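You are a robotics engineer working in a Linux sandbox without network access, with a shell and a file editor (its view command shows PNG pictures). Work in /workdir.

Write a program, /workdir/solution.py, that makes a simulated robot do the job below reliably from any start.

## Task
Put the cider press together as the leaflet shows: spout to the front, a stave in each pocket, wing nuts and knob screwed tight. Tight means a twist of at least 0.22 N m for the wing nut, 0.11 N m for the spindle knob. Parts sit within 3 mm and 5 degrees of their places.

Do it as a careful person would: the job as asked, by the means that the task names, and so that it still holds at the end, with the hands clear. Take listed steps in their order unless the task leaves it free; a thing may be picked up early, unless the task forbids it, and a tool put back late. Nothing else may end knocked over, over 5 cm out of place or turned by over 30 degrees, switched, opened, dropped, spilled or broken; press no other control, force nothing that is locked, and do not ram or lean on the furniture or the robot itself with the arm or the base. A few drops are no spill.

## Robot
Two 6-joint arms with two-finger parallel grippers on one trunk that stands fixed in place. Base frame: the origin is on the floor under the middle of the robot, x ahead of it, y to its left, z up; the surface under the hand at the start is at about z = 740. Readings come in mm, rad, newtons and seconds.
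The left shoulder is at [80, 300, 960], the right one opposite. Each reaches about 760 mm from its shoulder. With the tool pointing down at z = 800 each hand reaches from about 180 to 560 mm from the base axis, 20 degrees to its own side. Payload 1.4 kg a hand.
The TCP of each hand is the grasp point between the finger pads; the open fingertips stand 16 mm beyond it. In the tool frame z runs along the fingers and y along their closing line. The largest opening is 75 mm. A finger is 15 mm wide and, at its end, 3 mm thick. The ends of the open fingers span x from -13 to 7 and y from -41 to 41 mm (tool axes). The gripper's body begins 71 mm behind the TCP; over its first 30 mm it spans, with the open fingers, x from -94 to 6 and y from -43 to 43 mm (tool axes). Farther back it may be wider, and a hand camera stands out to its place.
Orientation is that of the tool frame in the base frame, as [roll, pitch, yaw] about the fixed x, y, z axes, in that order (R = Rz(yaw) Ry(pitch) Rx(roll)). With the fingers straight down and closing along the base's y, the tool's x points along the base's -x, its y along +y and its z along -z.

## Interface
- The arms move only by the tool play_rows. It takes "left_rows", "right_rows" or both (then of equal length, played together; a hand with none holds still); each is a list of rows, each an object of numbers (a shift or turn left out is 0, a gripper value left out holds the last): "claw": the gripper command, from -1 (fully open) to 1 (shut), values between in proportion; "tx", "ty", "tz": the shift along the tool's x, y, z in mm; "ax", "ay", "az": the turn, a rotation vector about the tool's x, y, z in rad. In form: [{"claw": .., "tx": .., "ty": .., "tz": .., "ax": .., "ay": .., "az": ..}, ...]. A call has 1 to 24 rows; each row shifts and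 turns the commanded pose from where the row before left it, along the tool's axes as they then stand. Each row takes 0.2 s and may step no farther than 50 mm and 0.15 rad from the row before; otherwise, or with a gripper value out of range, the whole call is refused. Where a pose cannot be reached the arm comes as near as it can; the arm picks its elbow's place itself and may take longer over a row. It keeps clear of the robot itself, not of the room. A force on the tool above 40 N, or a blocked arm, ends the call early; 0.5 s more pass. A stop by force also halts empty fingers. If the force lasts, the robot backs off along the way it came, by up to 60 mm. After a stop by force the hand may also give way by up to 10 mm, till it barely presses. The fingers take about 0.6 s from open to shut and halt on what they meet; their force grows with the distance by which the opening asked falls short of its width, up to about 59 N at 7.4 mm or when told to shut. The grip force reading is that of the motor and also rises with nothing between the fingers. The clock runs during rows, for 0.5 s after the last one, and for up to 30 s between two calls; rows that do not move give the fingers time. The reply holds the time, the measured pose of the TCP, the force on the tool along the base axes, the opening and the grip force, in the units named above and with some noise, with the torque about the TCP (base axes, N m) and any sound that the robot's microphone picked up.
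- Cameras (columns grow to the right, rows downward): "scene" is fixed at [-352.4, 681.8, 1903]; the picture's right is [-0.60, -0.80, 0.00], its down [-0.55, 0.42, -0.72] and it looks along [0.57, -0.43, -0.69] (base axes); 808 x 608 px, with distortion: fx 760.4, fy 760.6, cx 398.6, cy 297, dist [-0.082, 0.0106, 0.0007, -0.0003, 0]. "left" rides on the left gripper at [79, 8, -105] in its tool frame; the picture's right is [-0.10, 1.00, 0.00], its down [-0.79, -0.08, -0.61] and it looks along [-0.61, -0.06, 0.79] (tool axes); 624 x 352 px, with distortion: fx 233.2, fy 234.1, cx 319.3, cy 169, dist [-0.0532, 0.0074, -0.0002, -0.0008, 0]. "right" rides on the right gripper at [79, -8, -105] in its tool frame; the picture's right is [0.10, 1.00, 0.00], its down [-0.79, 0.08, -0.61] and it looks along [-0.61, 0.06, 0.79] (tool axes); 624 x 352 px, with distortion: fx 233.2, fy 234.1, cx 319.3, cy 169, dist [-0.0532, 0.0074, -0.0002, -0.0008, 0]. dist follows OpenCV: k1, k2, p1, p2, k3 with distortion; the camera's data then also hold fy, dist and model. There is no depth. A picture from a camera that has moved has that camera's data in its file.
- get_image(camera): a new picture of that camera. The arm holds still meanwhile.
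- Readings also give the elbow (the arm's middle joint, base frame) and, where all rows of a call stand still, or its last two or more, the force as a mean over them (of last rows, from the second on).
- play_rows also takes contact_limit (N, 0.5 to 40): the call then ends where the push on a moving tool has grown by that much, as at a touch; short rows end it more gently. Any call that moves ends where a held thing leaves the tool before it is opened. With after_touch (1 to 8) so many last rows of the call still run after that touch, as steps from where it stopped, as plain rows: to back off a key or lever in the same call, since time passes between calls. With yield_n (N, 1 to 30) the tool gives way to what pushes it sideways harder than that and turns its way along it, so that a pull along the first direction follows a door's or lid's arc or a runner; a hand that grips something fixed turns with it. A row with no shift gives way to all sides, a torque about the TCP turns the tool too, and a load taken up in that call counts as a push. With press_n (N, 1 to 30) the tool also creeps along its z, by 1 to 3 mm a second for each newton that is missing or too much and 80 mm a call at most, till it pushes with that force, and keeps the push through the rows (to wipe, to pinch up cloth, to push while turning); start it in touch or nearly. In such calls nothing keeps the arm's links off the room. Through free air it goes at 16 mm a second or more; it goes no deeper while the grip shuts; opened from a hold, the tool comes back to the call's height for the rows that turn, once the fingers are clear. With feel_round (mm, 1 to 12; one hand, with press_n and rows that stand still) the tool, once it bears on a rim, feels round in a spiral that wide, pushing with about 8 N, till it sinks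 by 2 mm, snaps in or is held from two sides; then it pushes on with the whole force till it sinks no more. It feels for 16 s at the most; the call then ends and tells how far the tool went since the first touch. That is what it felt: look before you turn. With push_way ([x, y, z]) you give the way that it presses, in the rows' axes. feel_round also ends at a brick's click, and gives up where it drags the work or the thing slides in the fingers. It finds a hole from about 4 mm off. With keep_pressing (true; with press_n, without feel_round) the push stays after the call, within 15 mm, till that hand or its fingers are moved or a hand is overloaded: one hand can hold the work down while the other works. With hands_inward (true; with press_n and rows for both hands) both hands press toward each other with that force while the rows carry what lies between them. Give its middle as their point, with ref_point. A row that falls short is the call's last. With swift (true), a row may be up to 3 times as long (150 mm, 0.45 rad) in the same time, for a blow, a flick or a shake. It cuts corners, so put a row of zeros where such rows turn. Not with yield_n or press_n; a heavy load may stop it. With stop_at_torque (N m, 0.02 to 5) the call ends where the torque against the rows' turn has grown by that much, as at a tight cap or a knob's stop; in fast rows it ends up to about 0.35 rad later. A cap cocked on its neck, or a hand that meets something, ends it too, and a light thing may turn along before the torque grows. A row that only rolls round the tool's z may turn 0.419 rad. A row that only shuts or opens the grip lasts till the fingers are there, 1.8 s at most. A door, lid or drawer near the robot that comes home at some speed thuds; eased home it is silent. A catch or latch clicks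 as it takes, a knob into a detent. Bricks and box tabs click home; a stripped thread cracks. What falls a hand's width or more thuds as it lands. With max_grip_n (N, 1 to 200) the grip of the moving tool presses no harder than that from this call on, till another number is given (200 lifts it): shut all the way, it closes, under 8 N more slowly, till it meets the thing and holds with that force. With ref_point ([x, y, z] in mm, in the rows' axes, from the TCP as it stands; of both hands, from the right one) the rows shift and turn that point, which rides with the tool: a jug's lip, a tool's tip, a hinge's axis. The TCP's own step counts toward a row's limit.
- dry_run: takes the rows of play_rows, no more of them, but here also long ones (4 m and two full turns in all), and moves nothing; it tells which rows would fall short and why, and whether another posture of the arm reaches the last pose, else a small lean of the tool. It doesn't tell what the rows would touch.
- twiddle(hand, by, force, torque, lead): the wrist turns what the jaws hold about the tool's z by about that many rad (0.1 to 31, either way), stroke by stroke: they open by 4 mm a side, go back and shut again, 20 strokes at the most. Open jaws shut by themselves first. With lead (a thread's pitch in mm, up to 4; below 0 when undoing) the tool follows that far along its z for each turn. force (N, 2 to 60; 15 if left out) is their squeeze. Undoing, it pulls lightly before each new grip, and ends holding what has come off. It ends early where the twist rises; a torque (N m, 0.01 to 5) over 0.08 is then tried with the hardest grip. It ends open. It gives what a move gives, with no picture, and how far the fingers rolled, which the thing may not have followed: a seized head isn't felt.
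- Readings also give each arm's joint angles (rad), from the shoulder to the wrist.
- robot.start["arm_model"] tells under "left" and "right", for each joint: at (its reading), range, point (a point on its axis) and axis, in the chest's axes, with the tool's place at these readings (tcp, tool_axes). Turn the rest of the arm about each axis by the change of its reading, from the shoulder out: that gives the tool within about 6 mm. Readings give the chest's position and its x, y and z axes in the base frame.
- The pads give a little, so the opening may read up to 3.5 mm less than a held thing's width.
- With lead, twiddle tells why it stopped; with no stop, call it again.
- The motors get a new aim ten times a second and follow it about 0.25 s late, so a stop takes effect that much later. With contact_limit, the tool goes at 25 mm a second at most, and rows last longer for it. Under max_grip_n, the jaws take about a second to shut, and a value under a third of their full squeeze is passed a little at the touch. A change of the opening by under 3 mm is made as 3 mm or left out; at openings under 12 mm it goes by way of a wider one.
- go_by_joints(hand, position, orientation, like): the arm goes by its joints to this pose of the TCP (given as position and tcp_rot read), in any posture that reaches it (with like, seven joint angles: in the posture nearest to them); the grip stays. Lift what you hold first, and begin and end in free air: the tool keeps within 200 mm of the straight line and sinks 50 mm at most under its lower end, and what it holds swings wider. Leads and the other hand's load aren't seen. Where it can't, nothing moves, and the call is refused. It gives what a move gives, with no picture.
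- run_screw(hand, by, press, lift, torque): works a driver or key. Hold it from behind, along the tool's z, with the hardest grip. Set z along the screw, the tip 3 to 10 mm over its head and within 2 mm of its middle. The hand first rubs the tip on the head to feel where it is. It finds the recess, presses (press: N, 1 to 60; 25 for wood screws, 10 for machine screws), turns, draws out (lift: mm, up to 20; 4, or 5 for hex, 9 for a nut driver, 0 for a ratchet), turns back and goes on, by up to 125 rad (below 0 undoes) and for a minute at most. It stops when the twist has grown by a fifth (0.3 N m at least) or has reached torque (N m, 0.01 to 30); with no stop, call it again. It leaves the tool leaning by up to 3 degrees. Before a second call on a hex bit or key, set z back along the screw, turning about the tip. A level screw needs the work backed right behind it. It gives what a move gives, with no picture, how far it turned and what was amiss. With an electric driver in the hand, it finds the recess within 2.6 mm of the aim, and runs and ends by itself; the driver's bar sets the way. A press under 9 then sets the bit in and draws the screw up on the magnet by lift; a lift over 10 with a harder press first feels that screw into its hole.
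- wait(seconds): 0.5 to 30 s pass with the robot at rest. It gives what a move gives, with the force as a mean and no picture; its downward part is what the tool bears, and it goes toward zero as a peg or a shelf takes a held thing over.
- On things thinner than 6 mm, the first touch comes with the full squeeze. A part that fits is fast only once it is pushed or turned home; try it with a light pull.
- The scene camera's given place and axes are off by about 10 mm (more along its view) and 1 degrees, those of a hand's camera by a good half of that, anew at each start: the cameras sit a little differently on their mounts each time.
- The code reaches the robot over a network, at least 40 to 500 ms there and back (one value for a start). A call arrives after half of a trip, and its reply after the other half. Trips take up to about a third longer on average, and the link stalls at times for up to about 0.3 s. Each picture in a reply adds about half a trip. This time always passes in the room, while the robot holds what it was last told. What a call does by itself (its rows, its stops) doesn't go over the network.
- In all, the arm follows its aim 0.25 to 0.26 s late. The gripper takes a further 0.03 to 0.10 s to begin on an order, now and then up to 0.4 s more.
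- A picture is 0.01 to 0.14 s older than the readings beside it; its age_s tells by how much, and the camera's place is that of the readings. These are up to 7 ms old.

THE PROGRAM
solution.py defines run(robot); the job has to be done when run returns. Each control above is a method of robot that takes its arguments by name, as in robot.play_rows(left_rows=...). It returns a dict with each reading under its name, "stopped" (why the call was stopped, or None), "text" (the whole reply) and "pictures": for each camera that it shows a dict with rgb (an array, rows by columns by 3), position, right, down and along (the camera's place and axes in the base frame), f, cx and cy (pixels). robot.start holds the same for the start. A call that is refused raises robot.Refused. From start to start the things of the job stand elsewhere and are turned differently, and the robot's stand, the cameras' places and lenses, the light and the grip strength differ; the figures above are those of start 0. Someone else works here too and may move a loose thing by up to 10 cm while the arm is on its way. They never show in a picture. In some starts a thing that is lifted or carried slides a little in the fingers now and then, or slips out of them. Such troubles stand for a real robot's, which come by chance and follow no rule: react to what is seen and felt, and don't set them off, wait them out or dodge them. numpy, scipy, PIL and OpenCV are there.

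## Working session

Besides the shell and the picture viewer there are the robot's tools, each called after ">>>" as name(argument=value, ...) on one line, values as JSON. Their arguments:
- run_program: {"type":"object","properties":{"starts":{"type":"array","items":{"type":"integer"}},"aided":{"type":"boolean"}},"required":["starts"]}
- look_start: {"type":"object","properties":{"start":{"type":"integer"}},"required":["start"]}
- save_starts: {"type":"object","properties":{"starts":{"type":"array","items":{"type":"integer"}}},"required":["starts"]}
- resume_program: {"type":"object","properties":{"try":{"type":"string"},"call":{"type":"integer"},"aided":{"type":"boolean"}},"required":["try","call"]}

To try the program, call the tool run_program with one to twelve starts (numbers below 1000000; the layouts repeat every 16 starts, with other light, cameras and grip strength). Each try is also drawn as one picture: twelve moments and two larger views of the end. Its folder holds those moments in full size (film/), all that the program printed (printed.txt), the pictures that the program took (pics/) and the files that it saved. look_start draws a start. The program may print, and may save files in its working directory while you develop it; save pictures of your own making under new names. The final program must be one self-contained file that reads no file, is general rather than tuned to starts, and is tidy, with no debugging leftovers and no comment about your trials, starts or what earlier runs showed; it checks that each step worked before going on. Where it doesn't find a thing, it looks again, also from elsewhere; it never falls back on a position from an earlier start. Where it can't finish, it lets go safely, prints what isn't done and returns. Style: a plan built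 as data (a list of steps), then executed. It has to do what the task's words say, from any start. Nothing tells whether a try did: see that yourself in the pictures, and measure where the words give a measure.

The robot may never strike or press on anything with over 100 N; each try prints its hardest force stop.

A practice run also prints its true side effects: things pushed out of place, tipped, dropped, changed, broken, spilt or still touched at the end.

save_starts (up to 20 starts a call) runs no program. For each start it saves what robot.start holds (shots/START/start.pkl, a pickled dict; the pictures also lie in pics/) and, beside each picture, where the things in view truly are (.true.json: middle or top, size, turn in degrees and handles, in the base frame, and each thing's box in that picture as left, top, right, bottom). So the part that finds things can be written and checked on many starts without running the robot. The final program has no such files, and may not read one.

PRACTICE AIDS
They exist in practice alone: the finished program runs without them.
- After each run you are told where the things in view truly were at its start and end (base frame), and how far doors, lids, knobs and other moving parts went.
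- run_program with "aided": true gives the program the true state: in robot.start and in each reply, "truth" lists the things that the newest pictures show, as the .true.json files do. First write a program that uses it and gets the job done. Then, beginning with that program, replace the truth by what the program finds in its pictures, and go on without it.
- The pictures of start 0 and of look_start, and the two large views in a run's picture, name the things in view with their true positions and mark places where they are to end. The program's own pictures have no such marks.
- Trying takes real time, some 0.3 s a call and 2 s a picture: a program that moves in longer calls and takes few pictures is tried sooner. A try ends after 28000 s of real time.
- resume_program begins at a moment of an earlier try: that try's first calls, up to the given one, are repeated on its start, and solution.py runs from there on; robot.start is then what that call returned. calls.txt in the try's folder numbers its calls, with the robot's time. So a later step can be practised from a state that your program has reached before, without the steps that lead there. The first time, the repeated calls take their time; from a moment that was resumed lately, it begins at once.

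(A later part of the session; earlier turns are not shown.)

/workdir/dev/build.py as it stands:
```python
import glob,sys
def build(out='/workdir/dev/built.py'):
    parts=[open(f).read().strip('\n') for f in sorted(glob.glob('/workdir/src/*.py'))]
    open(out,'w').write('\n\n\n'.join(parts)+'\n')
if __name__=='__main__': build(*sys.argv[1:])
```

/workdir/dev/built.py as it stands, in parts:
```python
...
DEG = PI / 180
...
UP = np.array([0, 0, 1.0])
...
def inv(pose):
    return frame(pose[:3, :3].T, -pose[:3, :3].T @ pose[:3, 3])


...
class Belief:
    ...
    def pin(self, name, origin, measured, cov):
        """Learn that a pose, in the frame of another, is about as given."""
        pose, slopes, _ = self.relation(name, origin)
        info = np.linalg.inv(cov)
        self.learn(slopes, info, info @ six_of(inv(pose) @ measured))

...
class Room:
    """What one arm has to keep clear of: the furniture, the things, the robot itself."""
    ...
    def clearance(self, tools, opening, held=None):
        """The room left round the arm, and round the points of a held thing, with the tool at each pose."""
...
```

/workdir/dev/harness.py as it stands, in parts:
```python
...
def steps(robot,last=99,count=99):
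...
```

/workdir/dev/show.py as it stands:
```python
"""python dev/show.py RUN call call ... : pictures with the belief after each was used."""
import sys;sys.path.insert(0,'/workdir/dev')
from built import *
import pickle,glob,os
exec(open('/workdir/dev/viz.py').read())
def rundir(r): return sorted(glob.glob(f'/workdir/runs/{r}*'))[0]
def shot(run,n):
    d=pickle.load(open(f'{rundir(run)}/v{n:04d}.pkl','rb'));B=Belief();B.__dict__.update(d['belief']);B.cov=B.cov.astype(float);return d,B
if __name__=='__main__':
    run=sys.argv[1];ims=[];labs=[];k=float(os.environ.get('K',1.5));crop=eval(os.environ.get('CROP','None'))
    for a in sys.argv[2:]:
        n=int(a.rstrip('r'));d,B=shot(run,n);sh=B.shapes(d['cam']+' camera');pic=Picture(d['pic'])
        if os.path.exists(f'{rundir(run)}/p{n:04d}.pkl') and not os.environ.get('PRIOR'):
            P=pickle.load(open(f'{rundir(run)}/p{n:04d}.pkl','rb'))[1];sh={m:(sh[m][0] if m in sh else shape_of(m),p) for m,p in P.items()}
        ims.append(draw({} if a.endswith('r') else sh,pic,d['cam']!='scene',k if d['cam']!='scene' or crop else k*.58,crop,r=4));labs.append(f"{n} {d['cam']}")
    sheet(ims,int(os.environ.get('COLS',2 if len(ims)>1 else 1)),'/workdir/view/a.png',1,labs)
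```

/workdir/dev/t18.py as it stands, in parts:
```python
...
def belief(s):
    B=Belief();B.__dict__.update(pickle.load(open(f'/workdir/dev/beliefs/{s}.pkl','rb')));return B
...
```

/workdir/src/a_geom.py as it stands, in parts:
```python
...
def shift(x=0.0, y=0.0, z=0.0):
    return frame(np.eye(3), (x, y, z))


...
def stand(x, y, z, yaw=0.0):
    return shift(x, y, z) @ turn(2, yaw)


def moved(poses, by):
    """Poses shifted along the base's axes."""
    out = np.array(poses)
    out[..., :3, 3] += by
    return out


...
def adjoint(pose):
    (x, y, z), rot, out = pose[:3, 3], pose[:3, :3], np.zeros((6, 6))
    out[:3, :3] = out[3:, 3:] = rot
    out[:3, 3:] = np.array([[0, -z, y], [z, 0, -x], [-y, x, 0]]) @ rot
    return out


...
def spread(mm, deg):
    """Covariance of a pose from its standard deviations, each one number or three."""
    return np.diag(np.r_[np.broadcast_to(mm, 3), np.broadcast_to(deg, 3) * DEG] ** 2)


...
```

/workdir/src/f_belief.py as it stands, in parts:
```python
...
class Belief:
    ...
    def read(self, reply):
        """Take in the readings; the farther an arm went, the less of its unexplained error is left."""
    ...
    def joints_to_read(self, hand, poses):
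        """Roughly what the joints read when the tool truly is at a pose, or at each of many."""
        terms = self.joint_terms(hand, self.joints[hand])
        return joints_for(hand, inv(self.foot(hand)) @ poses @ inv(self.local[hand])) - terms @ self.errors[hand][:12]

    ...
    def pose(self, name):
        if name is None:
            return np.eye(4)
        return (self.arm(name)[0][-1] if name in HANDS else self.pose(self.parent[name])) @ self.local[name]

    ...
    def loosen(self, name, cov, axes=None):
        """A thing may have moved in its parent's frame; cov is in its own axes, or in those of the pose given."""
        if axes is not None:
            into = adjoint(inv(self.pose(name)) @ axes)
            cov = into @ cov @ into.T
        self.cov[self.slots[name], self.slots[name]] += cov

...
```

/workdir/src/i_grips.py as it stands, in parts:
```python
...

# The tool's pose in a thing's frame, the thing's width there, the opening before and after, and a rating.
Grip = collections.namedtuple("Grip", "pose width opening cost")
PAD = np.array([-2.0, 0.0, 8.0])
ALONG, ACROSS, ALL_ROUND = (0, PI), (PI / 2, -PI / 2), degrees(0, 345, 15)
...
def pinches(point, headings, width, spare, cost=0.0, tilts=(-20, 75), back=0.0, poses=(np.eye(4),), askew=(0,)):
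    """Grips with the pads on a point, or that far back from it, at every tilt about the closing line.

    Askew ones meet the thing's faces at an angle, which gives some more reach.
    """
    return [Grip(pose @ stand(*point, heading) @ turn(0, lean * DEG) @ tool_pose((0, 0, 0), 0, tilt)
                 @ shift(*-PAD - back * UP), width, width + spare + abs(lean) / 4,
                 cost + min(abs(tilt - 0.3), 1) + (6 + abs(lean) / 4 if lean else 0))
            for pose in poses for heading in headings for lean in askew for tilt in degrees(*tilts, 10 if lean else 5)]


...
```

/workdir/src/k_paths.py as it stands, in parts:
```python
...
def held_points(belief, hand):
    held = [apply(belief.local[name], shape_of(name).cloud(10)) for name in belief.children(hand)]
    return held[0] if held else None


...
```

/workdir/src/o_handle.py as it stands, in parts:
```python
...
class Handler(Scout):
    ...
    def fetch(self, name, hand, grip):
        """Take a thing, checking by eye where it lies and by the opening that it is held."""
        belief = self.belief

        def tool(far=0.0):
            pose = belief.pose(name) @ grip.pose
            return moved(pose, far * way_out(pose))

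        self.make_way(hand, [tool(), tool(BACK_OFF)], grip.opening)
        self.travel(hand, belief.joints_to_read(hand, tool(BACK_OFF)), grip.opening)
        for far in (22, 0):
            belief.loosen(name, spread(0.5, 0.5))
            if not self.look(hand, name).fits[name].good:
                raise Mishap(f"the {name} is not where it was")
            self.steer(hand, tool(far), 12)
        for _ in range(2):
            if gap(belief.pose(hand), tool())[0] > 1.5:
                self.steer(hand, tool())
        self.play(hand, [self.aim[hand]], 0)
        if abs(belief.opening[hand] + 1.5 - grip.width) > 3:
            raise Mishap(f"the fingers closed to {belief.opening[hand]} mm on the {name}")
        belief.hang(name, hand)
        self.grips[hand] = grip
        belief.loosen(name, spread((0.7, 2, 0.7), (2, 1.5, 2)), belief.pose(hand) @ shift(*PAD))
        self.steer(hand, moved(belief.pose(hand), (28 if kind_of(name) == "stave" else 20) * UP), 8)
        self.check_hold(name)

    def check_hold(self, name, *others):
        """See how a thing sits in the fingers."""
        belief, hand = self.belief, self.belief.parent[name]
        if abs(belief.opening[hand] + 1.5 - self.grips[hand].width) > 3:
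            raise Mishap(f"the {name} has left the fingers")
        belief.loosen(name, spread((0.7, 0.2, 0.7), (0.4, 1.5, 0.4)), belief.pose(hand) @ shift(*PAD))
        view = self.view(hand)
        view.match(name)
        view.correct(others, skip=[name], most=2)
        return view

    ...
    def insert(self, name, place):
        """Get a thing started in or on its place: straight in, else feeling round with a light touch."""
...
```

```bash
cd /workdir; cat > dev/lg.sh <<'E'
#!/bin/bash
# lg.sh RUN FROM TO [all]: the log between two calls
f=$(ls -d /workdir/runs/$1*|head -1)/log.txt
awk -F'|' -v a=$2 -v b=$3 '$1>=a && $1<=b' $f | grep -v "seen 0 " | sed 's/|[0-9]*s */ /; s/  */ /g; s/\[ /[/g; s/ \]/]/g' | cut -c1-${W:-200}
E
chmod +x dev/lg.sh; dev/lg.sh 018 26 100
```

```text
26 play 1 r [426.3 -277.9 760.8] F[0. -0.8 -1.2] T[0.0, 0.0, 0.02] w13.6
27 play 1 r [425.9 -278. 760.3] F[0.2 -0.4 0.6] T[0.0, -0.25, -0.1] w3.0
28 play 3 r [425.4 -278.8 779.7] F[0.1 -0.4 -5.6] T[0.13, -0.35, -0.03] w3.0
29 R pan ok sup 0.70 seen 1513 sur 0 [-1.1 0.1 -0.1] [-0.1 0.3 0.4]
29 R wheel ok sup 0.75 seen 555 sur 2 [-0.2 1. -0.6] [0.1 -0. 0.1]
29 R knob ok sup 0.99 seen 29 sur 0 [0. -0.3 0.1] [-0. 0. 1.]
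29 PUT pan base [0. 0. 24.8] yaw 0 tilt 25 drop 0
30 play 11 l [293.9 349.4 1089.] F[1.1 -2.2 0.7] T[0.01, 0.05, 0.04] w75.0
30 travel right
31 play 24 r [368.5 -140.9 1017.1] F[1.2 0.7 -4.8] T[0.26, 0.29, -0.1] w3.1
32 play 21 r [374.1 -38.2 991.1] F[-5.7 -3.4 -9.] T[-0.21, 0.44, -0.07] w3.1
33 R pan ok sup 0.69 seen 1509 sur 0 [-0.2 -0.1 -0.1] [-0.1 0.2 0.1]
33 R base ok sup 0.88 seen 33 sur 1 [-1.6 -0.8 -0.8] [-0.1 0.2 -0.2]
33 R rack ok sup 0.85 seen 10 sur 0 [-0.3 0.5 1.2] [0.1 -0. 0.]
34 play 1 r [377.4 -32.3 974.4] F[2.5 1.1 -4.2] T[-0.19, 0.36, 0.03] w3.1
35 R pan ok sup 0.68 seen 1509 sur 0 [-0. -0. 0.] [-0. 0. -0.]
35 R rack ok sup 0.90 seen 17 sur 1 [-1. 0.3 0.9] [0.1 0.1 0.]
35 R rest ok sup 0.53 seen 81 sur 2 [-0.1 -0.5 0.2] [-0. 0. -0.5]
35 R base ok sup 0.82 seen 39 sur 3 [-0.6 -0.1 -0.2] [-0. 0. -0.2]
35 doubt 0.94 weight 5.33
36 play 13 l [332.7 103.7 1003.3] F[1.4 -0.1 1.5] T[0.12, 0.12, -0.11] w75.0
37 L base ok sup 0.74 seen 174 sur 2 [-0.8 1. -2.2] [0.2 0.1 -0.1]
37 L pan ok sup 0.78 seen 324 sur 3 [-0.1 0.6 -0.3] [-0.1 -0.4 -0.1]
38 play 1 r [376.2 -34.3 970.7] F[0.7 0.1 -4.1] T[-0.14, 0.4, 0.01] w3.1
38 doubt 0.86 weight 4.94
38 off pan [0.1 1.3 182.3] [0.3 -0.1 0.1]
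39 play 1 r [376.1 -35.8 971.3] F[-4. -2.3 -7.6] T[-0.13, 0.39, -0.01] w3.1
39 doubt 0.94 weight 5.16
39 off pan [-0.2 -0.1 182.5] [-0.2 0. 0.1]
40 play 7 r [376.5 -36.2 962.] F[6.5 3.7 -3.] T[-0.23, 0.47, 0.01] w3.1
40 off pan [0. -0.8 173.1] [-0.1 0.1 -0.1]
41 play 13 r [376.2 -33.6 790.2] F[-3.2 -1. -3.] T[-0.2, 0.44, -0.01] w3.0
42 play 1 r [374.1 -33.1 788.8] F[1.5 -0.1 -0.2] T[-0.11, 0.33, 0.12] w3.0
42 off pan [-1.5 -1. -0.2] [-0.2 0.3 -0.1]
43 play 1 r [374.7 -33.8 789.] F[0.2 0.5 -0.2] T[0.01, 0.06, -0.03] w14.0
44 play 4 r [379.2 -43.9 836.9] F[-0.3 -0.5 -1.7] T[0.03, -0.02, -0.05] w14.0
45 R base ok sup 0.79 seen 275 sur 4 [0.1 -0.3 -0.1] [0.3 0.2 -0.]
45 R hoop ok sup 0.48 seen 59 sur 1 [-0.1 -0. -0.2] [0.1 -0. 1.5]
45 R cradle ok sup 0.67 seen 32 sur 9 [-0.3 0.8 0.6] [0.1 -0.1 0.2]
45 R pan ok sup 0.70 seen 921 sur 2 [1.4 0.1 1.6] [0.3 -0.2 -0.1]
45 off pan [-0.3 -0.6 1.4] [-0. 0.1 -0.2]
46 wait 0 {'seconds': 0.5} l [332.5 103.8 1003.] F[1.1 0.5 0.7] T[0.02, 0.02, 0.0] w75.0 r [379.4 -44.1 836.7] F[-0.2 0.1 0.4] T[0.0, -0.02, 0.01] w14.0
46 CHECKPOINT 1 
46 FETCH stave 1 left w 32 tilt 25 at [290.8 199.3 745.9]
46 travel left
47 play 24 l [310.6 213.1 890.8] F[-0.6 -2. -0.4] T[0.01, -0.06, 0.05] w41.0
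48 play 5 l [296.6 215.4 891.8] F[-1.3 -0.8 -1.] T[0.03, -0.01, 0.02] w41.0
49 L base ok sup 0.72 seen 321 sur 2 [-0.2 0. 1.] [-0.2 0.1 -0.]
49 L pan ok sup 0.67 seen 497 sur 2 [-0.3 -0.4 0.1] [0.2 0.1 0.2]
49 L rack ok sup 0.73 seen 26 sur 2 [-0.6 0.4 -0.] [-0. 0. 0.1]
49 L stave 1 ok sup 0.92 seen 91 sur 7 [0.3 -1.6 -0.8] [-0.4 0.1 0.8]
50 play 3 l [292.2 211.5 863.2] F[3.7 -0.6 -0.1] T[0.1, 0.03, -0.02] w41.0
51 L base ok sup 0.74 seen 322 sur 4 [0.3 0.2 0.9] [-0.2 -0.1 -0.1]
51 L rack ok sup 0.73 seen 18 sur 0 [0.2 -0.1 -0.] [0. 0. 0.]
51 L pan ok sup 0.69 seen 434 sur 1 [0.1 -0.2 -0.1] [0. -0. 0.1]
51 L stave 1 ok sup 0.91 seen 55 sur 1 [-0.9 0.1 -0.4] [-0.1 0.2 0.5]
52 play 2 l [291.9 204.7 844.6] F[-0.4 0.8 0.7] T[0.01, -0.01, -0.03] w41.0
53 play 1 l [292.3 204.3 844.5] F[0.5 0.5 0.1] T[-0.01, 0.01, 0.02] w41.0
54 play 1 l [291.2 204.4 843.8] F[-0.1 0.5 0.4] T[0.0, -0.03, -0.02] w41.0
55 play 1 l [290.9 204.5 843.4] F[1.3 1.3 1.1] T[0.0, -0.03, -0.01] w31.1
56 play 4 l [291.7 205.5 871.6] F[3.9 -0.9 -1.1] T[0.01, 0.02, -0.05] w31.1
57 L stave 1 ok sup 0.98 seen 62 sur 1 [0.5 1.2 -0.3] [0.9 -1.1 -0.8]
57 L base ok sup 0.75 seen 355 sur 4 [-1.3 0.2 -1.] [-0. 0.2 -0.1]
57 L rack ok sup 0.77 seen 28 sur 1 [-0.4 0.3 0.] [-0. 0. 0.]
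57 PUT stave 1 pan [42.9 -36. 3.2] yaw 140 tilt 25 drop 0
58 play 24 r [331. -302.9 1064.5] F[2.3 -0.8 2.7] T[0.01, 0.0, 0.1] w14.0
59 play 6 r [293.1 -348.5 1087.] F[1.4 1.1 1.9] T[0.03, 0.0, -0.05] w14.0
59 travel left
60 play 20 l [480.8 -38.5 910.] F[-8.7 6.9 -2.5] T[-0.05, 0.0, 0.0] w31.1
61 L stave 1 ok sup 0.87 seen 122 sur 1 [-1.7 0.6 0.1] [0.5 1. -1.2]
61 L base ok sup 0.83 seen 218 sur 4 [1.7 0.5 -0.6] [0. -0. 0.2]
61 L pan ok sup 0.77 seen 429 sur 2 [-0.4 0.3 0.] [0.1 0.1 0.2]
62 play 1 l [481.1 -37.4 892.7] F[-7. 6.6 -1.6] T[0.0, -0.04, -0.04] w31.1
63 L stave 1 ok sup 0.88 seen 122 sur 2 [3.1 -0.3 -0.1] [-0.2 -1.9 -0.2]
63 L base ok sup 0.81 seen 241 sur 3 [-0.5 -0.6 0.1] [0. 0.1 0.1]
63 L cradle ok sup 0.77 seen 168 sur 4 [0.1 0.2 -0.7] [0. 0.2 0.1]
63 L pan ok sup 0.77 seen 483 sur 1 [-0.2 -0.1 0.1] [0.1 0. -0.1]
63 doubt 0.69 weight 0.22
64 play 19 r [401.7 -116.4 841.8] F[1.4 0.4 2.8] T[0.0, 0.11, -0.05] w75.0
65 R base ok sup 0.72 seen 368 sur 14 [-1.4 0.9 -0.7] [0.3 -0.2 0.4]
65 R wheel ok sup 0.75 seen 167 sur 7 [0.8 0.1 -0.3] [0. 0.3 0.1]
65 R rack ok sup 0.95 seen 99 sur 5 [-0.6 -0.5 -1.2] [-0.1 0. 0.2]
65 R pan ok sup 0.61 seen 821 sur 7 [0.2 0. -0.6] [-0.2 -0. -0.]
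65 R stave 1 ok sup 0.85 seen 81 sur 24 [-2.5 0.2 -0.3] [0. 0.8 1.7]
66 play 1 l [479.4 -37.1 888.8] F[4.2 -3.5 -0.5] T[0.05, 0.04, -0.02] w31.1
66 doubt 0.74 weight 0.22
66 off stave 1 [1.1 -0.2 18.2] [-0.1 -0.2 0.3]
67 play 5 l [480.1 -36.3 882.5] F[-1.6 1.5 0.2] T[0.01, -0.01, 0.01] w31.1
67 off stave 1 [1. -0.5 11.9] [-0.1 -0.2 0.3]
68 play 1 l [478.9 -37.7 872.] F[-7.3 5.2 -1.1] T[0.0, -0.04, 0.1] w31.1
69 play 1 l [479.4 -37.4 872.3] F[-1.4 1.2 -0.8] T[0.01, -0.01, 0.02] w31.1
69 off stave 1 [0.9 0.3 1.7] [-0.1 -0.3 0.1]
70 play 1 l [478.8 -38.8 873.9] F[-2.9 2.8 -0.3] T[-0.05, -0.03, -0.02] w41.1
71 play 4 l [468.6 -32.1 922.6] F[-1.7 1.3 -2.3] T[-0.04, -0.07, 0.02] w41.1
72 L base ok sup 0.82 seen 200 sur 3 [0. -0.7 0.8] [-0. -0.1 0.1]
72 L pan ok sup 0.77 seen 389 sur 1 [-0.2 0.1 0.2] [0.1 -0. -0.]
72 L cradle ok sup 0.77 seen 142 sur 2 [-0. 0.5 0.] [-0. 0. 0.1]
72 L stave 1 ok sup 0.82 seen 89 sur 9 [4. -0.6 -1.3] [-0.6 -3.1 1.]
72 off stave 1 [2.6 -0.3 0.4] [-0.5 -1.7 0.6]
73 wait 0 {'seconds': 0.5} l [468.4 -32.3 922.4] F[0.2 0. -1.] T[-0.01, -0.02, -0.02] w41.1 r [401.6 -116.5 841.9] F[-1. -1. 1.] T[0.01, 0.05, 0.01] w75.0
73 CHECKPOINT 2 
73 FETCH stave 2 left w 10 tilt 25 at [293.9 233.5 745.9]
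73 travel left
74 play 18 l [284.6 228.9 904.1] F[2. -1.3 2.3] T[0.09, 0.1, -0.01] w18.1
75 L base ok sup 0.80 seen 331 sur 1 [-0.6 -0.6 0.2] [-0. -0.1 -0.2]
75 L rack ok sup 0.93 seen 74 sur 1 [-0.3 0.3 0.2] [-0. 0.1 0.1]
75 L pan ok sup 0.66 seen 634 sur 2 [-0.2 -0.4 -0.2] [0. 0. -0.]
75 L stave 2 ok sup 0.74 seen 77 sur 3 [-0.8 0.4 -0.2] [-0.4 0.8 -0.5]
76 play 3 l [290.1 233.4 874.9] F[-1.2 -1.2 0.6] T[0.07, 0.01, 0.02] w18.1
77 L base ok sup 0.76 seen 318 sur 3 [1. 0.7 -0.2] [-0.1 0. 0.2]
77 L rack ok sup 0.96 seen 95 sur 1 [-0.3 -0. -0.1] [-0.1 0.1 0.1]
77 L pan ok sup 0.66 seen 640 sur 1 [0.2 -0.2 -0.3] [0. -0. -0.]
77 L stave 2 ok sup 0.68 seen 115 sur 5 [-0. 0.8 -0.7] [1.3 0. 0.7]
78 play 2 l [296.8 232.2 852.2] F[-1.2 0. 0.9] T[0.05, 0.04, -0.03] w18.1
79 play 1 l [296.8 232.5 852.2] F[-0.5 -1. 0.5] T[0.02, 0.08, 0.0] w8.9
80 play 4 l [299.1 233.1 880.1] F[0. -0.5 -1.7] T[-0.04, 0.0, -0.01] w8.9
81 L stave 2 ok sup 0.80 seen 144 sur 5 [-0.5 -1.2 -1.1] [0.2 -0.2 -3.8]
81 L base ok sup 0.79 seen 371 sur 1 [0.5 0.2 -0.1] [0. -0.1 0.]
81 L rack ok sup 0.94 seen 63 sur 0 [0.1 0.1 -0.1] [-0. -0. -0.]
81 PUT stave 2 pan [56. 0. 3.2] yaw 0 tilt 25 drop 0
81 travel left
82 play 24 l [440.4 36. 1051.8] F[-5.1 3.6 -4.3] T[0.0, -0.08, -0.01] w8.9
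83 play 7 l [503.3 -2.1 916.2] F[8.2 -4.9 1.5] T[0.03, 0.06, 0.03] w8.9
84 L stave 2 ok sup 0.71 seen 142 sur 3 [0.7 -0.6 -0.9] [0.4 -0.3 -0.6]
84 L base ok sup 0.83 seen 179 sur 20 [2.4 -1.9 0.9] [-0.2 -0.2 0.4]
84 L pan ok sup 0.70 seen 556 sur 7 [0.5 0.3 1.2] [0. -0.1 -0.]
85 play 1 l [501.6 -1.6 901.1] F[9.4 -6.2 1.3] T[0.07, 0.05, 0.04] w8.9
86 L stave 2 ok sup 0.69 seen 101 sur 1 [-0.1 -0. -0.2] [0.1 0.1 -0.2]
86 L base ok sup 0.85 seen 159 sur 1 [0.2 -0.3 -0.3] [-0. -0. 0.]
86 L rest ok sup 0.76 seen 57 sur 0 [-0.1 0.1 0.2] [-0.1 -0. -0.]
86 L pan ok sup 0.71 seen 626 sur 2 [-0.1 0.3 -0.1] [-0. -0.1 0.1]
86 doubt 0.74 weight 0.22
87 play 19 r [406.2 -6.9 876.7] F[-3.2 -2.9 1.1] T[-0.05, 0.05, -0.04] w75.0
88 R base ok sup 0.83 seen 291 sur 4 [1.2 -1.4 0.4] [0. -0.1 -0.2]
88 R stave 1 ok sup 0.78 seen 103 sur 7 [-2.1 0.9 0.2] [0.6 1.2 0.9]
88 R wheel ok sup 0.75 seen 255 sur 1 [0.2 0.1 -0.6] [0.1 0. 0.1]
88 R pan ok sup 0.73 seen 815 sur 1 [0. -0. -0.2] [-0. -0.1 -0.]
88 R stave 2 ok sup 0.93 seen 80 sur 5 [0.6 0.9 1.3] [-0.6 -0.1 0.4]
89 play 1 l [500.5 -6.3 902.6] F[-2.9 0.8 -0.7] T[0.0, -0.01, -0.04] w8.9
89 doubt 0.51 weight 0.22
89 off stave 2 [0.2 -0.9 23.9] [-0.2 -0. -0.1]
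90 play 9 l [499.8 -6. 896.7] F[1.8 -1. 3.1] T[0.12, 0.04, -0.02] w8.9
90 off stave 2 [0.2 -1. 18.1] [-0.4 -0.3 0.1]
91 play 24 l [500.4 -6.1 896.8] F[3.7 -2.2 3.1] T[0.07, 0.03, 0.0] w8.9
91 off stave 2 [0.3 -1.1 18.2] [-0.3 -0. 0.1]
92 play 24 l [501. -5.7 896.2] F[8.4 -4.8 3.5] T[0.11, 0.1, 0.0] w8.9
92 off stave 2 [0.5 -0.5 17.6] [-0. 0.1 0.1]
93 play 1 l [499.9 -6.5 904.7] F[-5. 2.8 -2.1] T[0.0, -0.06, 0.03] w8.9
94 play 1 l [499.4 -6.7 900.1] F[6.6 -2.8 0.7] T[0.02, 0.03, 0.0] w8.9
95 L stave 2 ok sup 0.68 seen 103 sur 1 [-0.1 -0.2 -0.5] [0.2 0. -0.2]
95 L base ok sup 0.87 seen 162 sur 6 [-0.2 -1.7 0.4] [-0.2 -0. 0.2]
95 L rest ok sup 0.72 seen 57 sur 1 [-0.1 -0.3 -0.1] [-0.1 -0. -0.2]
95 L pan ok sup 0.71 seen 658 sur 1 [-0. 0.1 0.3] [0. -0.1 0.1]
96 play 4 r [389.3 -10.1 845.4] F[0.2 0.6 -0.4] T[-0.02, 0.08, 0.01] w75.0
97 R base ok sup 0.72 seen 303 sur 13 [-0.5 1. -0.2] [0.1 -0.4 0.4]
97 R wheel ok sup 0.72 seen 200 sur 1 [-0.1 -0.1 0.2] [0. -0. -0.]
97 R stave 1 ok sup 0.80 seen 99 sur 3 [-1. 0. -0.] [0.2 0.6 0.9]
97 R pan ok sup 0.69 seen 975 sur 3 [-0.1 0.2 0.1] [-0.1 0.1 -0.2]
97 R stave 2 ok sup 0.91 seen 75 sur 7 [-0.2 -0.8 1.1] [-0.2 -0.1 0.1]
98 play 1 l [499.2 -5.9 899.3] F[5. -2.1 0.1] T[0.01, 0.04, -0.02] w8.9
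98 doubt 0.55 weight 0.22
98 off stave 2 [-1.1 -0.1 20.8] [0.2 0.1 -0.]
99 play 7 l [499.2 -7.9 896.5] F[4.7 -3.3 4.] T[0.06, 0.04, -0.04] w8.9
99 off stave 2 [0. -2.8 17.9] [-0.3 -0.3 0.1]
100 play 24 l [499.5 -6.6 896.3] F[6.5 -4.6 2.9] T[0.09, 0.11, -0.02] w8.9
100 off stave 2 [-0.3 -2. 17.8] [-0.2 -0.3 -0.2]
```

```bash
cd /workdir; K=4 CROP="(210,40,440,250)" python dev/show.py 018 86 95 97r 97
```

```text
(no output)
```

View /workdir/view/a.png

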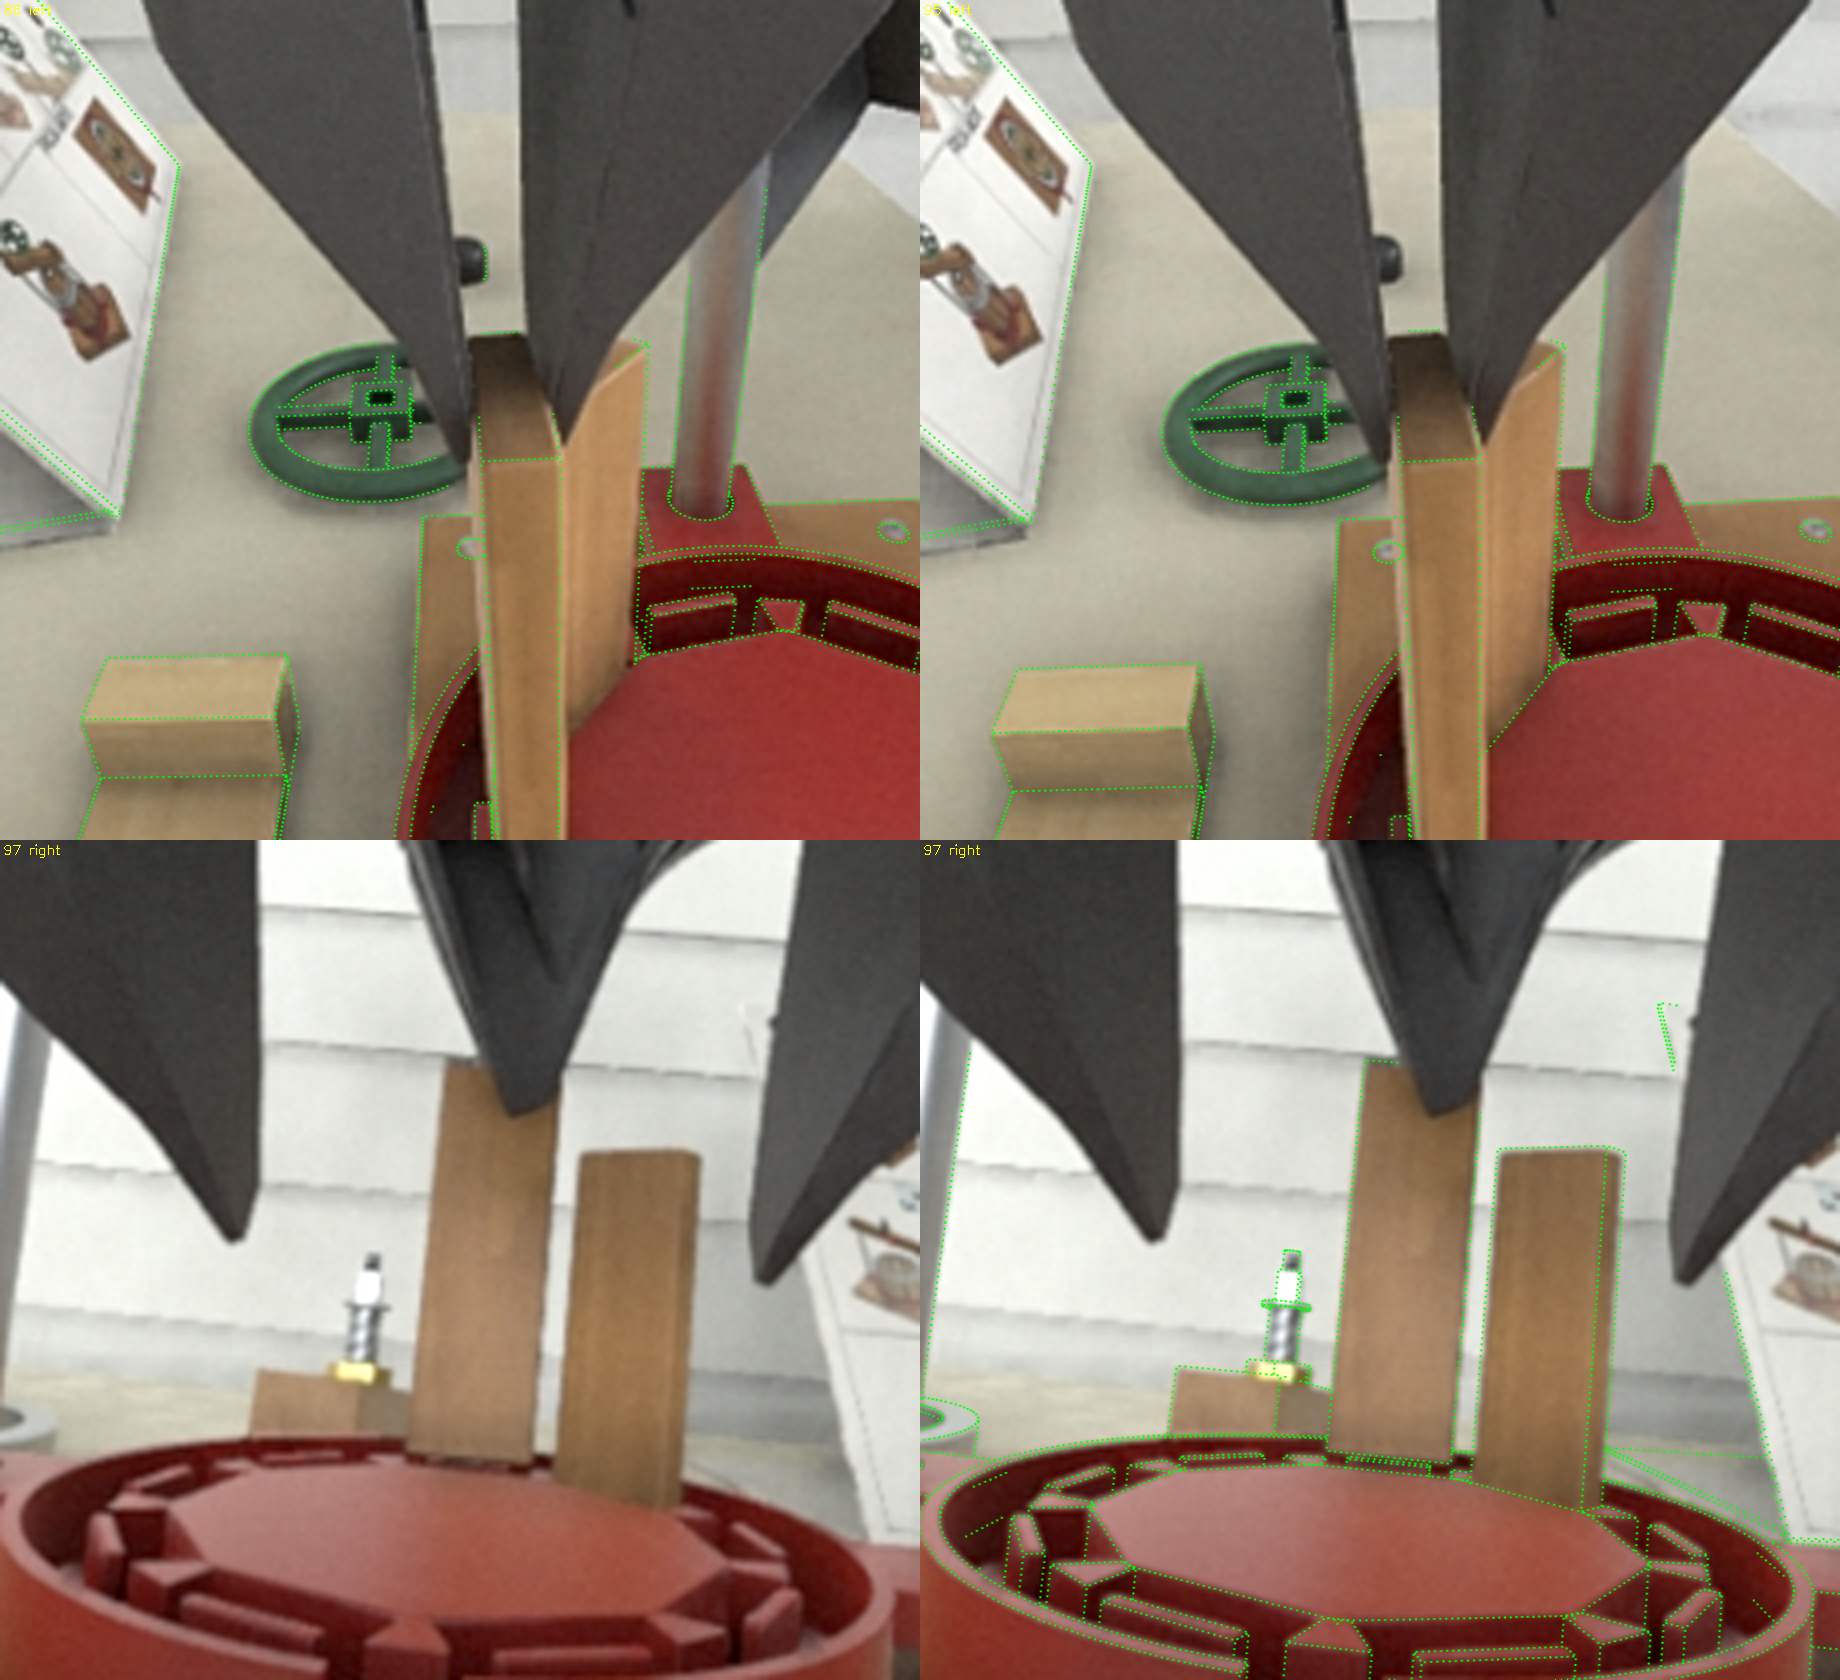

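```bash
cd /workdir; python - <<'E'
s=open('src/o_handle.py').read()
s=s.replace('''        belief.loosen(name, spread((0.7, 2, 0.7), (2, 1.5, 2)), belief.pose(hand) @ shift(*PAD))
''','''        belief.loosen(name, spread((0.7, 3, 0.7), (3, 1.5, 3)), belief.pose(hand) @ shift(*PAD))
        if grip.square:
            into = adjoint(grip.pose @ shift(*PAD))
            belief.pin(name, hand, inv(grip.pose), into @ spread((50, 0.3, 50), (grip.square, 50, grip.square)) @ into.T)
''')
s=s.replace("spread((0.7, 0.2, 0.7), (0.4, 1.5, 0.4))","spread((0.5, 0.05, 0.5), (0.1, 1, 0.1))")
open('src/o_handle.py','w').write(s)
s=open('src/i_grips.py').read()
s=s.replace('''# The tool's pose in a thing's frame, the thing's width there, the opening before and after, and a rating.
Grip = collections.namedtuple("Grip", "pose width opening cost")
''','''# The tool's pose in a thing's frame, the thing's width there, the opening before and after, a rating, and within
# how many degrees the pads square the thing (0 if they do not).
Grip = collections.namedtuple("Grip", "pose width opening cost square")
SQUARED = {10: 0.35, 32: 0.6, 33.6: 0.5, 25.5: 0.7, 7: 1.5, 3: 1.5}
''')
s=s.replace("(6 + abs(lean) / 4 if lean else 0))","(6 + abs(lean) / 4 if lean else 0), SQUARED.get(width, 0))")
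open('src/i_grips.py','w').write(s)
E
python dev/build.py; cat > solution.py <<'E'
import sys;sys.path.insert(0,'/workdir/dev')
from harness import *
def run(robot): steps(robot,11)
E
```

```text
(no output)
```

>>> resume_program(try="018_start0", call=73)

```text
start 0: the program ran to its end; ended at 410 s after 134 calls; force stops 0; side effects: press stave7 is still touched; picture: runs/019_start0/film.png
truly, at the start (base frame, mm): juice pan middle [364.0, -302.0, 752.0], turned 85.0 degrees; oak stave middle [307.0, 337.0, 796.0], turned -96.0 degrees; oak stave middle [303.0, 303.0, 796.0], turned -96.0 degrees; oak stave middle [300.0, 269.0, 796.0], turned -96.0 degrees; oak stave middle [296.0, 235.0, 796.0], turned -96.0 degrees; oak stave middle [293.0, 201.0, 796.0], turned -96.0 degrees; oak stave middle [371.0, 313.0, 796.0], turned -96.0 degrees; oak stave middle [367.0, 279.0, 796.0], turned -96.0 degrees; oak stave middle [364.0, 245.0, 796.0], turned -96.0 degrees; oak stave middle [360.0, 211.0, 796.0], turned -96.0 degrees; basket hoop middle [613.0, 237.0, 750.0], turned 102.0 degrees; pressing plate middle [519.0, 449.0, 790.0], turned 140.0 degrees; press yoke middle [679.0, 59.0, 792.0], turned -178.0 degrees; post washer middle [309.0, 16.0, 755.0], turned -79.0 degrees; post washer middle [319.0, -35.0, 755.0], turned -79.0 degrees; hand wheel middle [545.0, -217.0, 746.0], turned -88.0 degrees
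truly, at the end (base frame, mm): juice pan middle [432.0, -1.0, 778.0], turned -90.0 degrees; oak stave middle [417.0, 47.0, 820.0], turned 120.0 degrees; oak stave middle [487.0, 35.0, 820.0], turned -140.0 degrees; oak stave middle [454.0, 54.0, 820.0], turned -100.0 degrees; oak stave middle [500.0, -1.0, 820.0], turned 180.0 degrees; oak stave middle [488.0, -37.0, 820.0], turned -40.0 degrees; oak stave middle [371.0, 313.0, 796.0], turned -96.0 degrees; oak stave middle [367.0, 279.0, 796.0], turned -96.0 degrees; oak stave middle [363.0, 244.0, 825.0], turned -96.0 degrees; oak stave middle [417.0, -49.0, 820.0], turned -121.0 degrees; basket hoop middle [613.0, 237.0, 750.0], turned 102.0 degrees; pressing plate middle [519.0, 449.0, 790.0], turned 140.0 degrees; press yoke middle [679.0, 59.0, 792.0], turned -178.0 degrees; hand wheel middle [545.0, -217.0, 746.0], turned -88.0 degrees; wing nut middle [293.0, 134.0, 751.0], turned -111.0 degrees; wing nut middle [291.0, -134.0, 751.0], turned -90.0 degrees
resumed /workdir/runs/018_start0/c0073.pkl step 2 off 0.3
step 2 stave done: call 99 (26 calls, 49 s)
step 3 stave done: call 124 (25 calls, 48 s)
step 4 stave done: call 151 (27 calls, 42 s)
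step 5 stave done: call 175 (24 calls, 49 s)
step 6 stave done: call 197 (22 calls, 38 s)
step 7 MISHAP the left arm finds no free path
```

```bash
cd /workdir; dev/lg.sh 019 73 210 | grep -v " ok sup\|play\|travel\|wait" | tr '\n' ';' | sed 's/stave //g; s/weight 0.2.//g'; echo; dev/lg.sh 019 197 210
```

```text
73 FETCH 2 left w 10 tilt 25 at [293.9 233.5 745.9];81 PUT 2 pan [56. 0. 3.2] yaw 0 tilt 25 drop 0;86 doubt 0.73 ;89 doubt 0.61 ;89 off 2 [2. -0.4 24.5] [-0.2 -0.3 0.3];90 doubt 0.67 ;90 off 2 [1.7 -0.3 19.7] [-0.2 -0.3 0.1];91 doubt 0.73 ;91 off 2 [2.7 -1.3 23.6] [-0.3 -0.5 0.1];92 off 2 [0.7 -0.7 16.4] [-0.2 -0.1 0.1];93 off 2 [0.1 -0.8 14.7] [-0. 0.1 0.];95 off 2 [0.1 -0.8 0.9] [-0.1 -0.1 -0.];98 L base NO sup 0.16 seen 165 sur 6 [-1.8 -0.7 -0.6] [0. 0.1 -0.1];98 L pan NO sup 0.19 seen 486 sur 1 [-0.2 -0.5 -0.2] [-0.1 0. 0.];98 L rest NO sup 0.26 seen 39 sur 1 [0.7 0.5 -0.4] [0. -0. -0.2];98 L 1 NO sup 0.15 seen 55 sur 4 [0.1 0.4 0.7] [0.1 -0. -1.6];98 L wheel NO sup 0.29 seen 182 sur 9 [2.9 1.6 -1.2] [0.2 -0.2 0.2];98 L cradle NO sup 0.20 seen 101 sur 7 [-1.2 1.5 -1.2] [0.2 0.2 -0.];98 L 2 NO sup 0.75 seen 67 sur 37 [10.4 -1.2 2.7] [-1.4 -0.7 -0.8];98 off 2 [0.1 -0.8 0.9] [-0.1 -0.1 -0.];99 CHECKPOINT 3 ;99 FETCH 3 left w 32 tilt 5 at [297.3 267.4 745.9];107 PUT 3 pan [9.7 55.1 7.2] yaw 80 tilt 6 drop 4;113 doubt 0.63 ;116 doubt 0.54 ;116 off 3 [0.4 1.3 18.2] [0.4 -0.1 -0.2];117 doubt 0.59 ;117 off 3 [-0.8 -1.4 17.9] [-0. 0.1 -0.];118 doubt 0.64 ;118 off 3 [-0.4 -0.6 15.9] [-0. 0.1 -0.];119 off 3 [-0.7 -1.5 9.4] [-0.2 0.2 -0.1];123 off 3 [-0.6 -0.1 -3.1] [-0. 0.7 0.3];124 CHECKPOINT 4 ;124 FETCH 4 left w 10 tilt 15 at [300.7 301. 745.9];135 PUT 4 pan [42.9 36. 7.2] yaw 40 tilt 15 drop 4;140 doubt 2.41 ;143 doubt 0.64 ;143 off 4 [-0.7 -1.5 18.1] [-0.2 0.1 -0.2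];144 doubt 0.69 ;144 off 4 [-1.5 0.5 16.9] [0.1 0.3 -0.1];145 doubt 0.75 ;145 off 4 [0.3 0.5 15.8] [0. -0.1 -0.1];146 off 4 [0.3 0.1 8.5] [0. -0.1 -0.1];150 off 4 [-0.2 0.6 -4.1] [-0.2 0.6 -0.9];151 CHECKPOINT 5 ;151 FETCH 5 left w 10 tilt 5 at [304.3 335.1 745.9];159 PUT 5 pan [-28. 48.5 3.2] yaw -60 tilt 5 drop 0;165 doubt 1.35 ;168 doubt 0.74 ;168 off 5 [-0.4 0.6 20.9] [-0.4 0.1 -0.1];169 off 5 [0.3 0.1 12.4] [-0.2 -0.2 -0.1];171 off 5 [0.1 0.3 5.2] [0. -0.4 0.4];174 off 5 [0.2 1.6 4.] [0.5 -0.3 1.4];175 CHECKPOINT 6 ;175 FETCH 6 left w 10 tilt 40 at [357.8 210. 745.8];184 PUT 6 pan [-28. -48.5 3.2] yaw 60 tilt 39 drop 0;188 doubt 0.71 ;190 doubt 0.48 ;190 off 6 [-1.1 -0.2 22.5] [0.1 0.2 -0.2];191 off 6 [0.3 -0.6 12.9] [-0.2 0.1 -0.2];193 off 6 [-0.3 -0.8 -0.9] [-0.3 0.1 -0.3];196 off 6 [0.1 -1.2 -1.] [0.3 -0.1 0.6];197 CHECKPOINT 7 ;197 FETCH 7 left w 10 tilt 50 at [361.2 243.9 745.9];206 PUT 7 pan [9.7 -55.1 11.2] yaw 100 tilt 49 drop 8;207 MISHAP the left arm finds no free path;
197 wait 0 {'seconds': 0.5} l [393.5 -40.5 914.4] F[0.1 -0.4 0.2] T[-0.01, -0.01, 0.0] w22.0 r [394.6 -166.7 862.8] F[-0.1 -0.2 0.7] T[0.01, 0.01, -0.04] w75.0
197 CHECKPOINT 7 
197 FETCH stave 7 left w 10 tilt 50 at [361.2 243.9 745.9]
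197 travel left
198 play 14 l [320.9 244.5 895.4] F[0.9 -0.8 0.1] T[-0.02, 0.04, 0.0] w18.0
199 L base ok sup 0.64 seen 400 sur 5 [0.7 0.8 -0.4] [-0.1 -0.2 0.1]
199 L rack ok sup 0.95 seen 72 sur 3 [-0.4 0.5 0.1] [-0. 0. 0.1]
199 L pan ok sup 0.62 seen 604 sur 1 [0.1 -0.2 -0.3] [0.1 0. 0.]
199 L stave 7 ok sup 0.77 seen 109 sur 3 [-0.1 1. 0.3] [-0.1 0.4 -0.6]
200 play 3 l [334.4 247.6 871.7] F[3.1 0.9 0.2] T[-0.01, 0.09, -0.06] w18.0
201 L base ok sup 0.59 seen 370 sur 5 [0.1 -0.8 -0.2] [-0.1 -0.2 0.]
201 L rack ok sup 0.97 seen 114 sur 0 [0. 0. -0.] [-0. 0. 0.]
201 L pan ok sup 0.65 seen 596 sur 1 [-0. -0.1 -0.2] [0. -0. 0.]
201 L stave 7 ok sup 0.86 seen 133 sur 9 [-0.3 -0.3 -0.3] [-0.2 -0.1 2.1]
202 play 2 l [343.3 246.5 851.7] F[2.2 0.7 -0.2] T[0.02, 0.07, -0.08] w18.0
203 play 1 l [343.2 243.3 851.4] F[1.5 -0.4 1.4] T[0.03, 0.01, 0.0] w18.0
204 play 1 l [343.3 243.2 851.4] F[-0.4 0.8 0.9] T[-0.03, -0.05, 0.0] w8.9
205 play 4 l [343.3 243.1 880.1] F[0.1 0.3 -2.3] T[-0.02, -0.04, 0.0] w8.9
206 L stave 7 ok sup 0.82 seen 140 sur 11 [0.4 -3.1 -0.8] [-1.3 -0.4 0.9]
206 L base ok sup 0.61 seen 398 sur 6 [0.9 -0.4 -0.6] [-0.1 -0.2 0.1]
206 L rack ok sup 0.95 seen 82 sur 1 [0.1 0.2 -0.1] [-0. -0. 0.]
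206 PUT stave 7 pan [9.7 -55.1 11.2] yaw 100 tilt 49 drop 8
207 play 17 r [296. -348.4 1086.6] F[0.1 0.8 -0.6] T[-0.02, -0.05, -0.03] w75.0
207 travel left
207 MISHAP the left arm finds no free path
```

```bash
cd /workdir; dev/lg.sh 019 135 143; dev/lg.sh 019 157 175 | grep -v "base\|rack\|cradle\|wheel";  K=1.4 python dev/show.py 019 98 140 165 174; cat > dev/t22.py <<'E'
import sys;sys.path.insert(0,'dev')
from show import *
np.set_printoptions(precision=1,suppress=True,linewidth=190)
d,B=shot('019',206);h='left';n='stave 7'
room=Room(B,h,(),False)
for H in (18.8,24,29,35,50,80,120):
    T=moved(B.pose('pan')@stand(9.7,-55.1,11.2,100*DEG)@inv(B.local[n]),H*UP)
    print(H,room.clearance(T[None],9),room.clearance(T[None],9,held_points(B,h)),B.joints_to_read(h,T)/DEG)
E
python dev/t22.py
```

```text
135 L stave 4 ok sup 0.75 seen 96 sur 18 [1.5 -1.2 -1.2] [0.1 -1.1 0.9]
135 L base ok sup 0.75 seen 337 sur 1 [-0.1 -0.3 0.6] [-0.1 -0.1 -0.]
135 L rack ok sup 0.83 seen 213 sur 1 [0.1 0.2 0.1] [0. 0. -0.]
135 PUT stave 4 pan [42.9 36. 7.2] yaw 40 tilt 15 drop 4
135 travel left
136 play 24 l [500.1 92.2 1094.8] F[-4.7 3.4 -3.5] T[-0.02, -0.02, -0.05] w8.9
137 play 8 l [482.7 42.3 919.6] F[5.6 -4.2 2.3] T[0.01, 0.06, 0.05] w8.9
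138 L stave 4 ok sup 0.81 seen 48 sur 3 [-0. 3.1 0.2] [1.5 -0. -0.2]
138 L base ok sup 0.72 seen 327 sur 6 [1. -1. -0.5] [-0.3 -0.1 -0.]
138 L pan ok sup 0.71 seen 523 sur 2 [-0.3 0.3 0.3] [0. 0. -0.]
139 play 1 l [477.3 41.4 899.6] F[8.4 -4.5 1.8] T[0.06, 0.03, 0.04] w8.9
140 L base ok sup 0.59 seen 467 sur 5 [0.7 0.2 0.3] [-0.2 -0.1 0.2]
140 L yoke ok sup 0.76 seen 293 sur 2 [0.2 0.1 -0.1] [-0.1 -0. 0.2]
140 L pan ok sup 0.71 seen 573 sur 2 [-0.1 -0.2 0.2] [-0.1 -0. -0.]
140 doubt 2.41 weight 0.20
141 play 7 r [364.2 -81. 909.1] F[0.1 1.2 -1.2] T[0.01, -0.06, -0.03] w75.0
142 R base ok sup 0.80 seen 301 sur 2 [-0.5 0.3 0.4] [0.1 -0. 0.1]
142 R rack ok sup 0.96 seen 115 sur 1 [-0.2 -0.2 -0.1] [-0. 0.1 -0.]
142 R cradle ok sup 0.70 seen 34 sur 1 [-0. -0.3 -0.3] [-0.1 0.1 0.]
142 R pan ok sup 0.68 seen 723 sur 1 [0. 0.1 -0.1] [-0.1 0. -0.]
142 R stave 4 ok sup 0.84 seen 60 sur 2 [0.3 -1.2 1.2] [-0.7 -0.1 0.]
143 play 1 l [478.8 39.3 900.3] F[-4.8 3.2 -1.6] T[-0.06, -0.02, -0.01] w8.9
143 doubt 0.64 weight 0.20
143 off stave 4 [-0.7 -1.5 18.1] [-0.2 0.1 -0.2]
157 play 1 l [303.3 336.3 839.4] F[0.4 0.2 -0.4] T[-0.05, 0.02, 0.0] w9.1
158 play 4 l [305.1 336.6 867.4] F[0. -0.2 -2.3] T[0.0, 0.01, 0.0] w9.6
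159 L stave 5 ok sup 0.72 seen 85 sur 5 [0.4 0.6 -1.9] [-0.1 0. 0.1]
159 PUT stave 5 pan [-28. 48.5 3.2] yaw -60 tilt 5 drop 0
160 play 14 r [292. -349.1 1086.9] F[-1.5 1.4 -2.8] T[0.01, -0.07, 0.01] w75.0
160 travel left
161 play 24 l [404. 264.2 975.9] F[-6.7 1.6 -2.5] T[0.04, -0.06, 0.05] w8.9
162 play 19 l [415.5 48.3 908.6] F[-1.3 1.5 0.4] T[0.01, 0.04, -0.05] w8.9
163 L stave 5 ok sup 0.72 seen 69 sur 7 [-0.3 0.4 0.7] [-0.1 0.4 0.5]
163 L pan ok sup 0.70 seen 716 sur 1 [-0.2 0.2 0.1] [0.1 0. -0.]
164 play 1 l [413.8 46.4 889.5] F[2.6 -2.4 1.] T[0.03, 0.08, -0.03] w8.9
165 L stave 5 ok sup 0.67 seen 66 sur 4 [-0.1 1.6 0.4] [0.9 0.2 0.4]
165 L pan ok sup 0.71 seen 744 sur 2 [-0.2 0.1 0.1] [-0. -0. -0.]
165 doubt 1.35 weight 0.21
166 play 17 r [395.2 -166.7 863.6] F[0.7 0.2 2.4] T[-0.02, 0.05, -0.06] w75.0
167 R pan ok sup 0.64 seen 576 sur 4 [-0.1 0.4 -0.] [-0.1 -0. -0.1]
167 R stave 5 ok sup 0.91 seen 76 sur 17 [-1. -3. 0.] [-0.9 0.1 -0.]
168 play 1 l [414.3 46.7 887.8] F[0.7 -0.4 -0.7] T[-0.02, 0.0, 0.04] w8.9
168 doubt 0.74 weight 0.21
168 off stave 5 [-0.4 0.6 20.9] [-0.4 0.1 -0.1]
169 play 7 l [413.6 46.3 879.4] F[0.2 -1. 0.1] T[0.01, 0.07, -0.01] w8.9
169 off stave 5 [0.3 0.1 12.4] [-0.2 -0.2 -0.1]
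170 play 1 l [413.3 46.4 872.5] F[1. -1.2 6.1] T[-0.02, 0.23, -0.05] w8.9
171 play 1 l [413.3 46.9 872.3] F[-2.5 2.6 3.] T[0.04, 0.11, -0.06] w8.9
171 off stave 5 [0.1 0.3 5.2] [0. -0.4 0.4]
172 play 1 l [413.9 47.5 872.5] F[0.2 -0.2 0.3] T[0.01, 0.0, -0.01] w21.9
173 play 4 l [413.2 47.1 920.1] F[2.4 -1.6 -2.] T[-0.01, -0.01, -0.05] w21.9
174 L pan ok sup 0.71 seen 704 sur 1 [-0.3 0. 0.] [0. -0. 0.]
174 L stave 5 ok sup 0.84 seen 68 sur 4 [0.4 2. -2.2] [1.3 -0. 0.9]
174 off stave 5 [0.2 1.6 4.] [0.5 -0.3 1.4]
175 wait 0 {'seconds': 0.5} l [413.2 46.9 920.] F[1.4 1.1 -0.1] T[-0.03, -0.03, -0.05] w21.9 r [395. -166.9 863.4] F[0.3 -0.1 -0.4] T[-0.02, 0.04, -0.02] w75.0
175 CHECKPOINT 6 
175 FETCH stave 6 left w 10 tilt 40 at [357.8 210. 745.8]
175 travel left
18.8 [10.5] [1.8] [-53.3  38.3  80.1  31.6 -41.2 -54.7]
24 [11.1] [1.8] [-53.3  38.   79.4  32.6 -41.2 -54.7]
29 [13.2] [1.8] [-53.3  37.8  78.7  33.6 -41.2 -54.7]
35 [14.9] [1.8] [-53.3  37.5  77.8  34.8 -41.2 -54.7]
50 [19.4] [1.7] [-53.3  36.9  75.3  37.9 -41.2 -54.7]
80 [27.7] [1.7] [-53.3  36.2  69.5  44.3 -41.2 -54.6]
120 [28.] [26.4] [-53.2  36.9  59.4  53.7 -41.2 -54.6]
```

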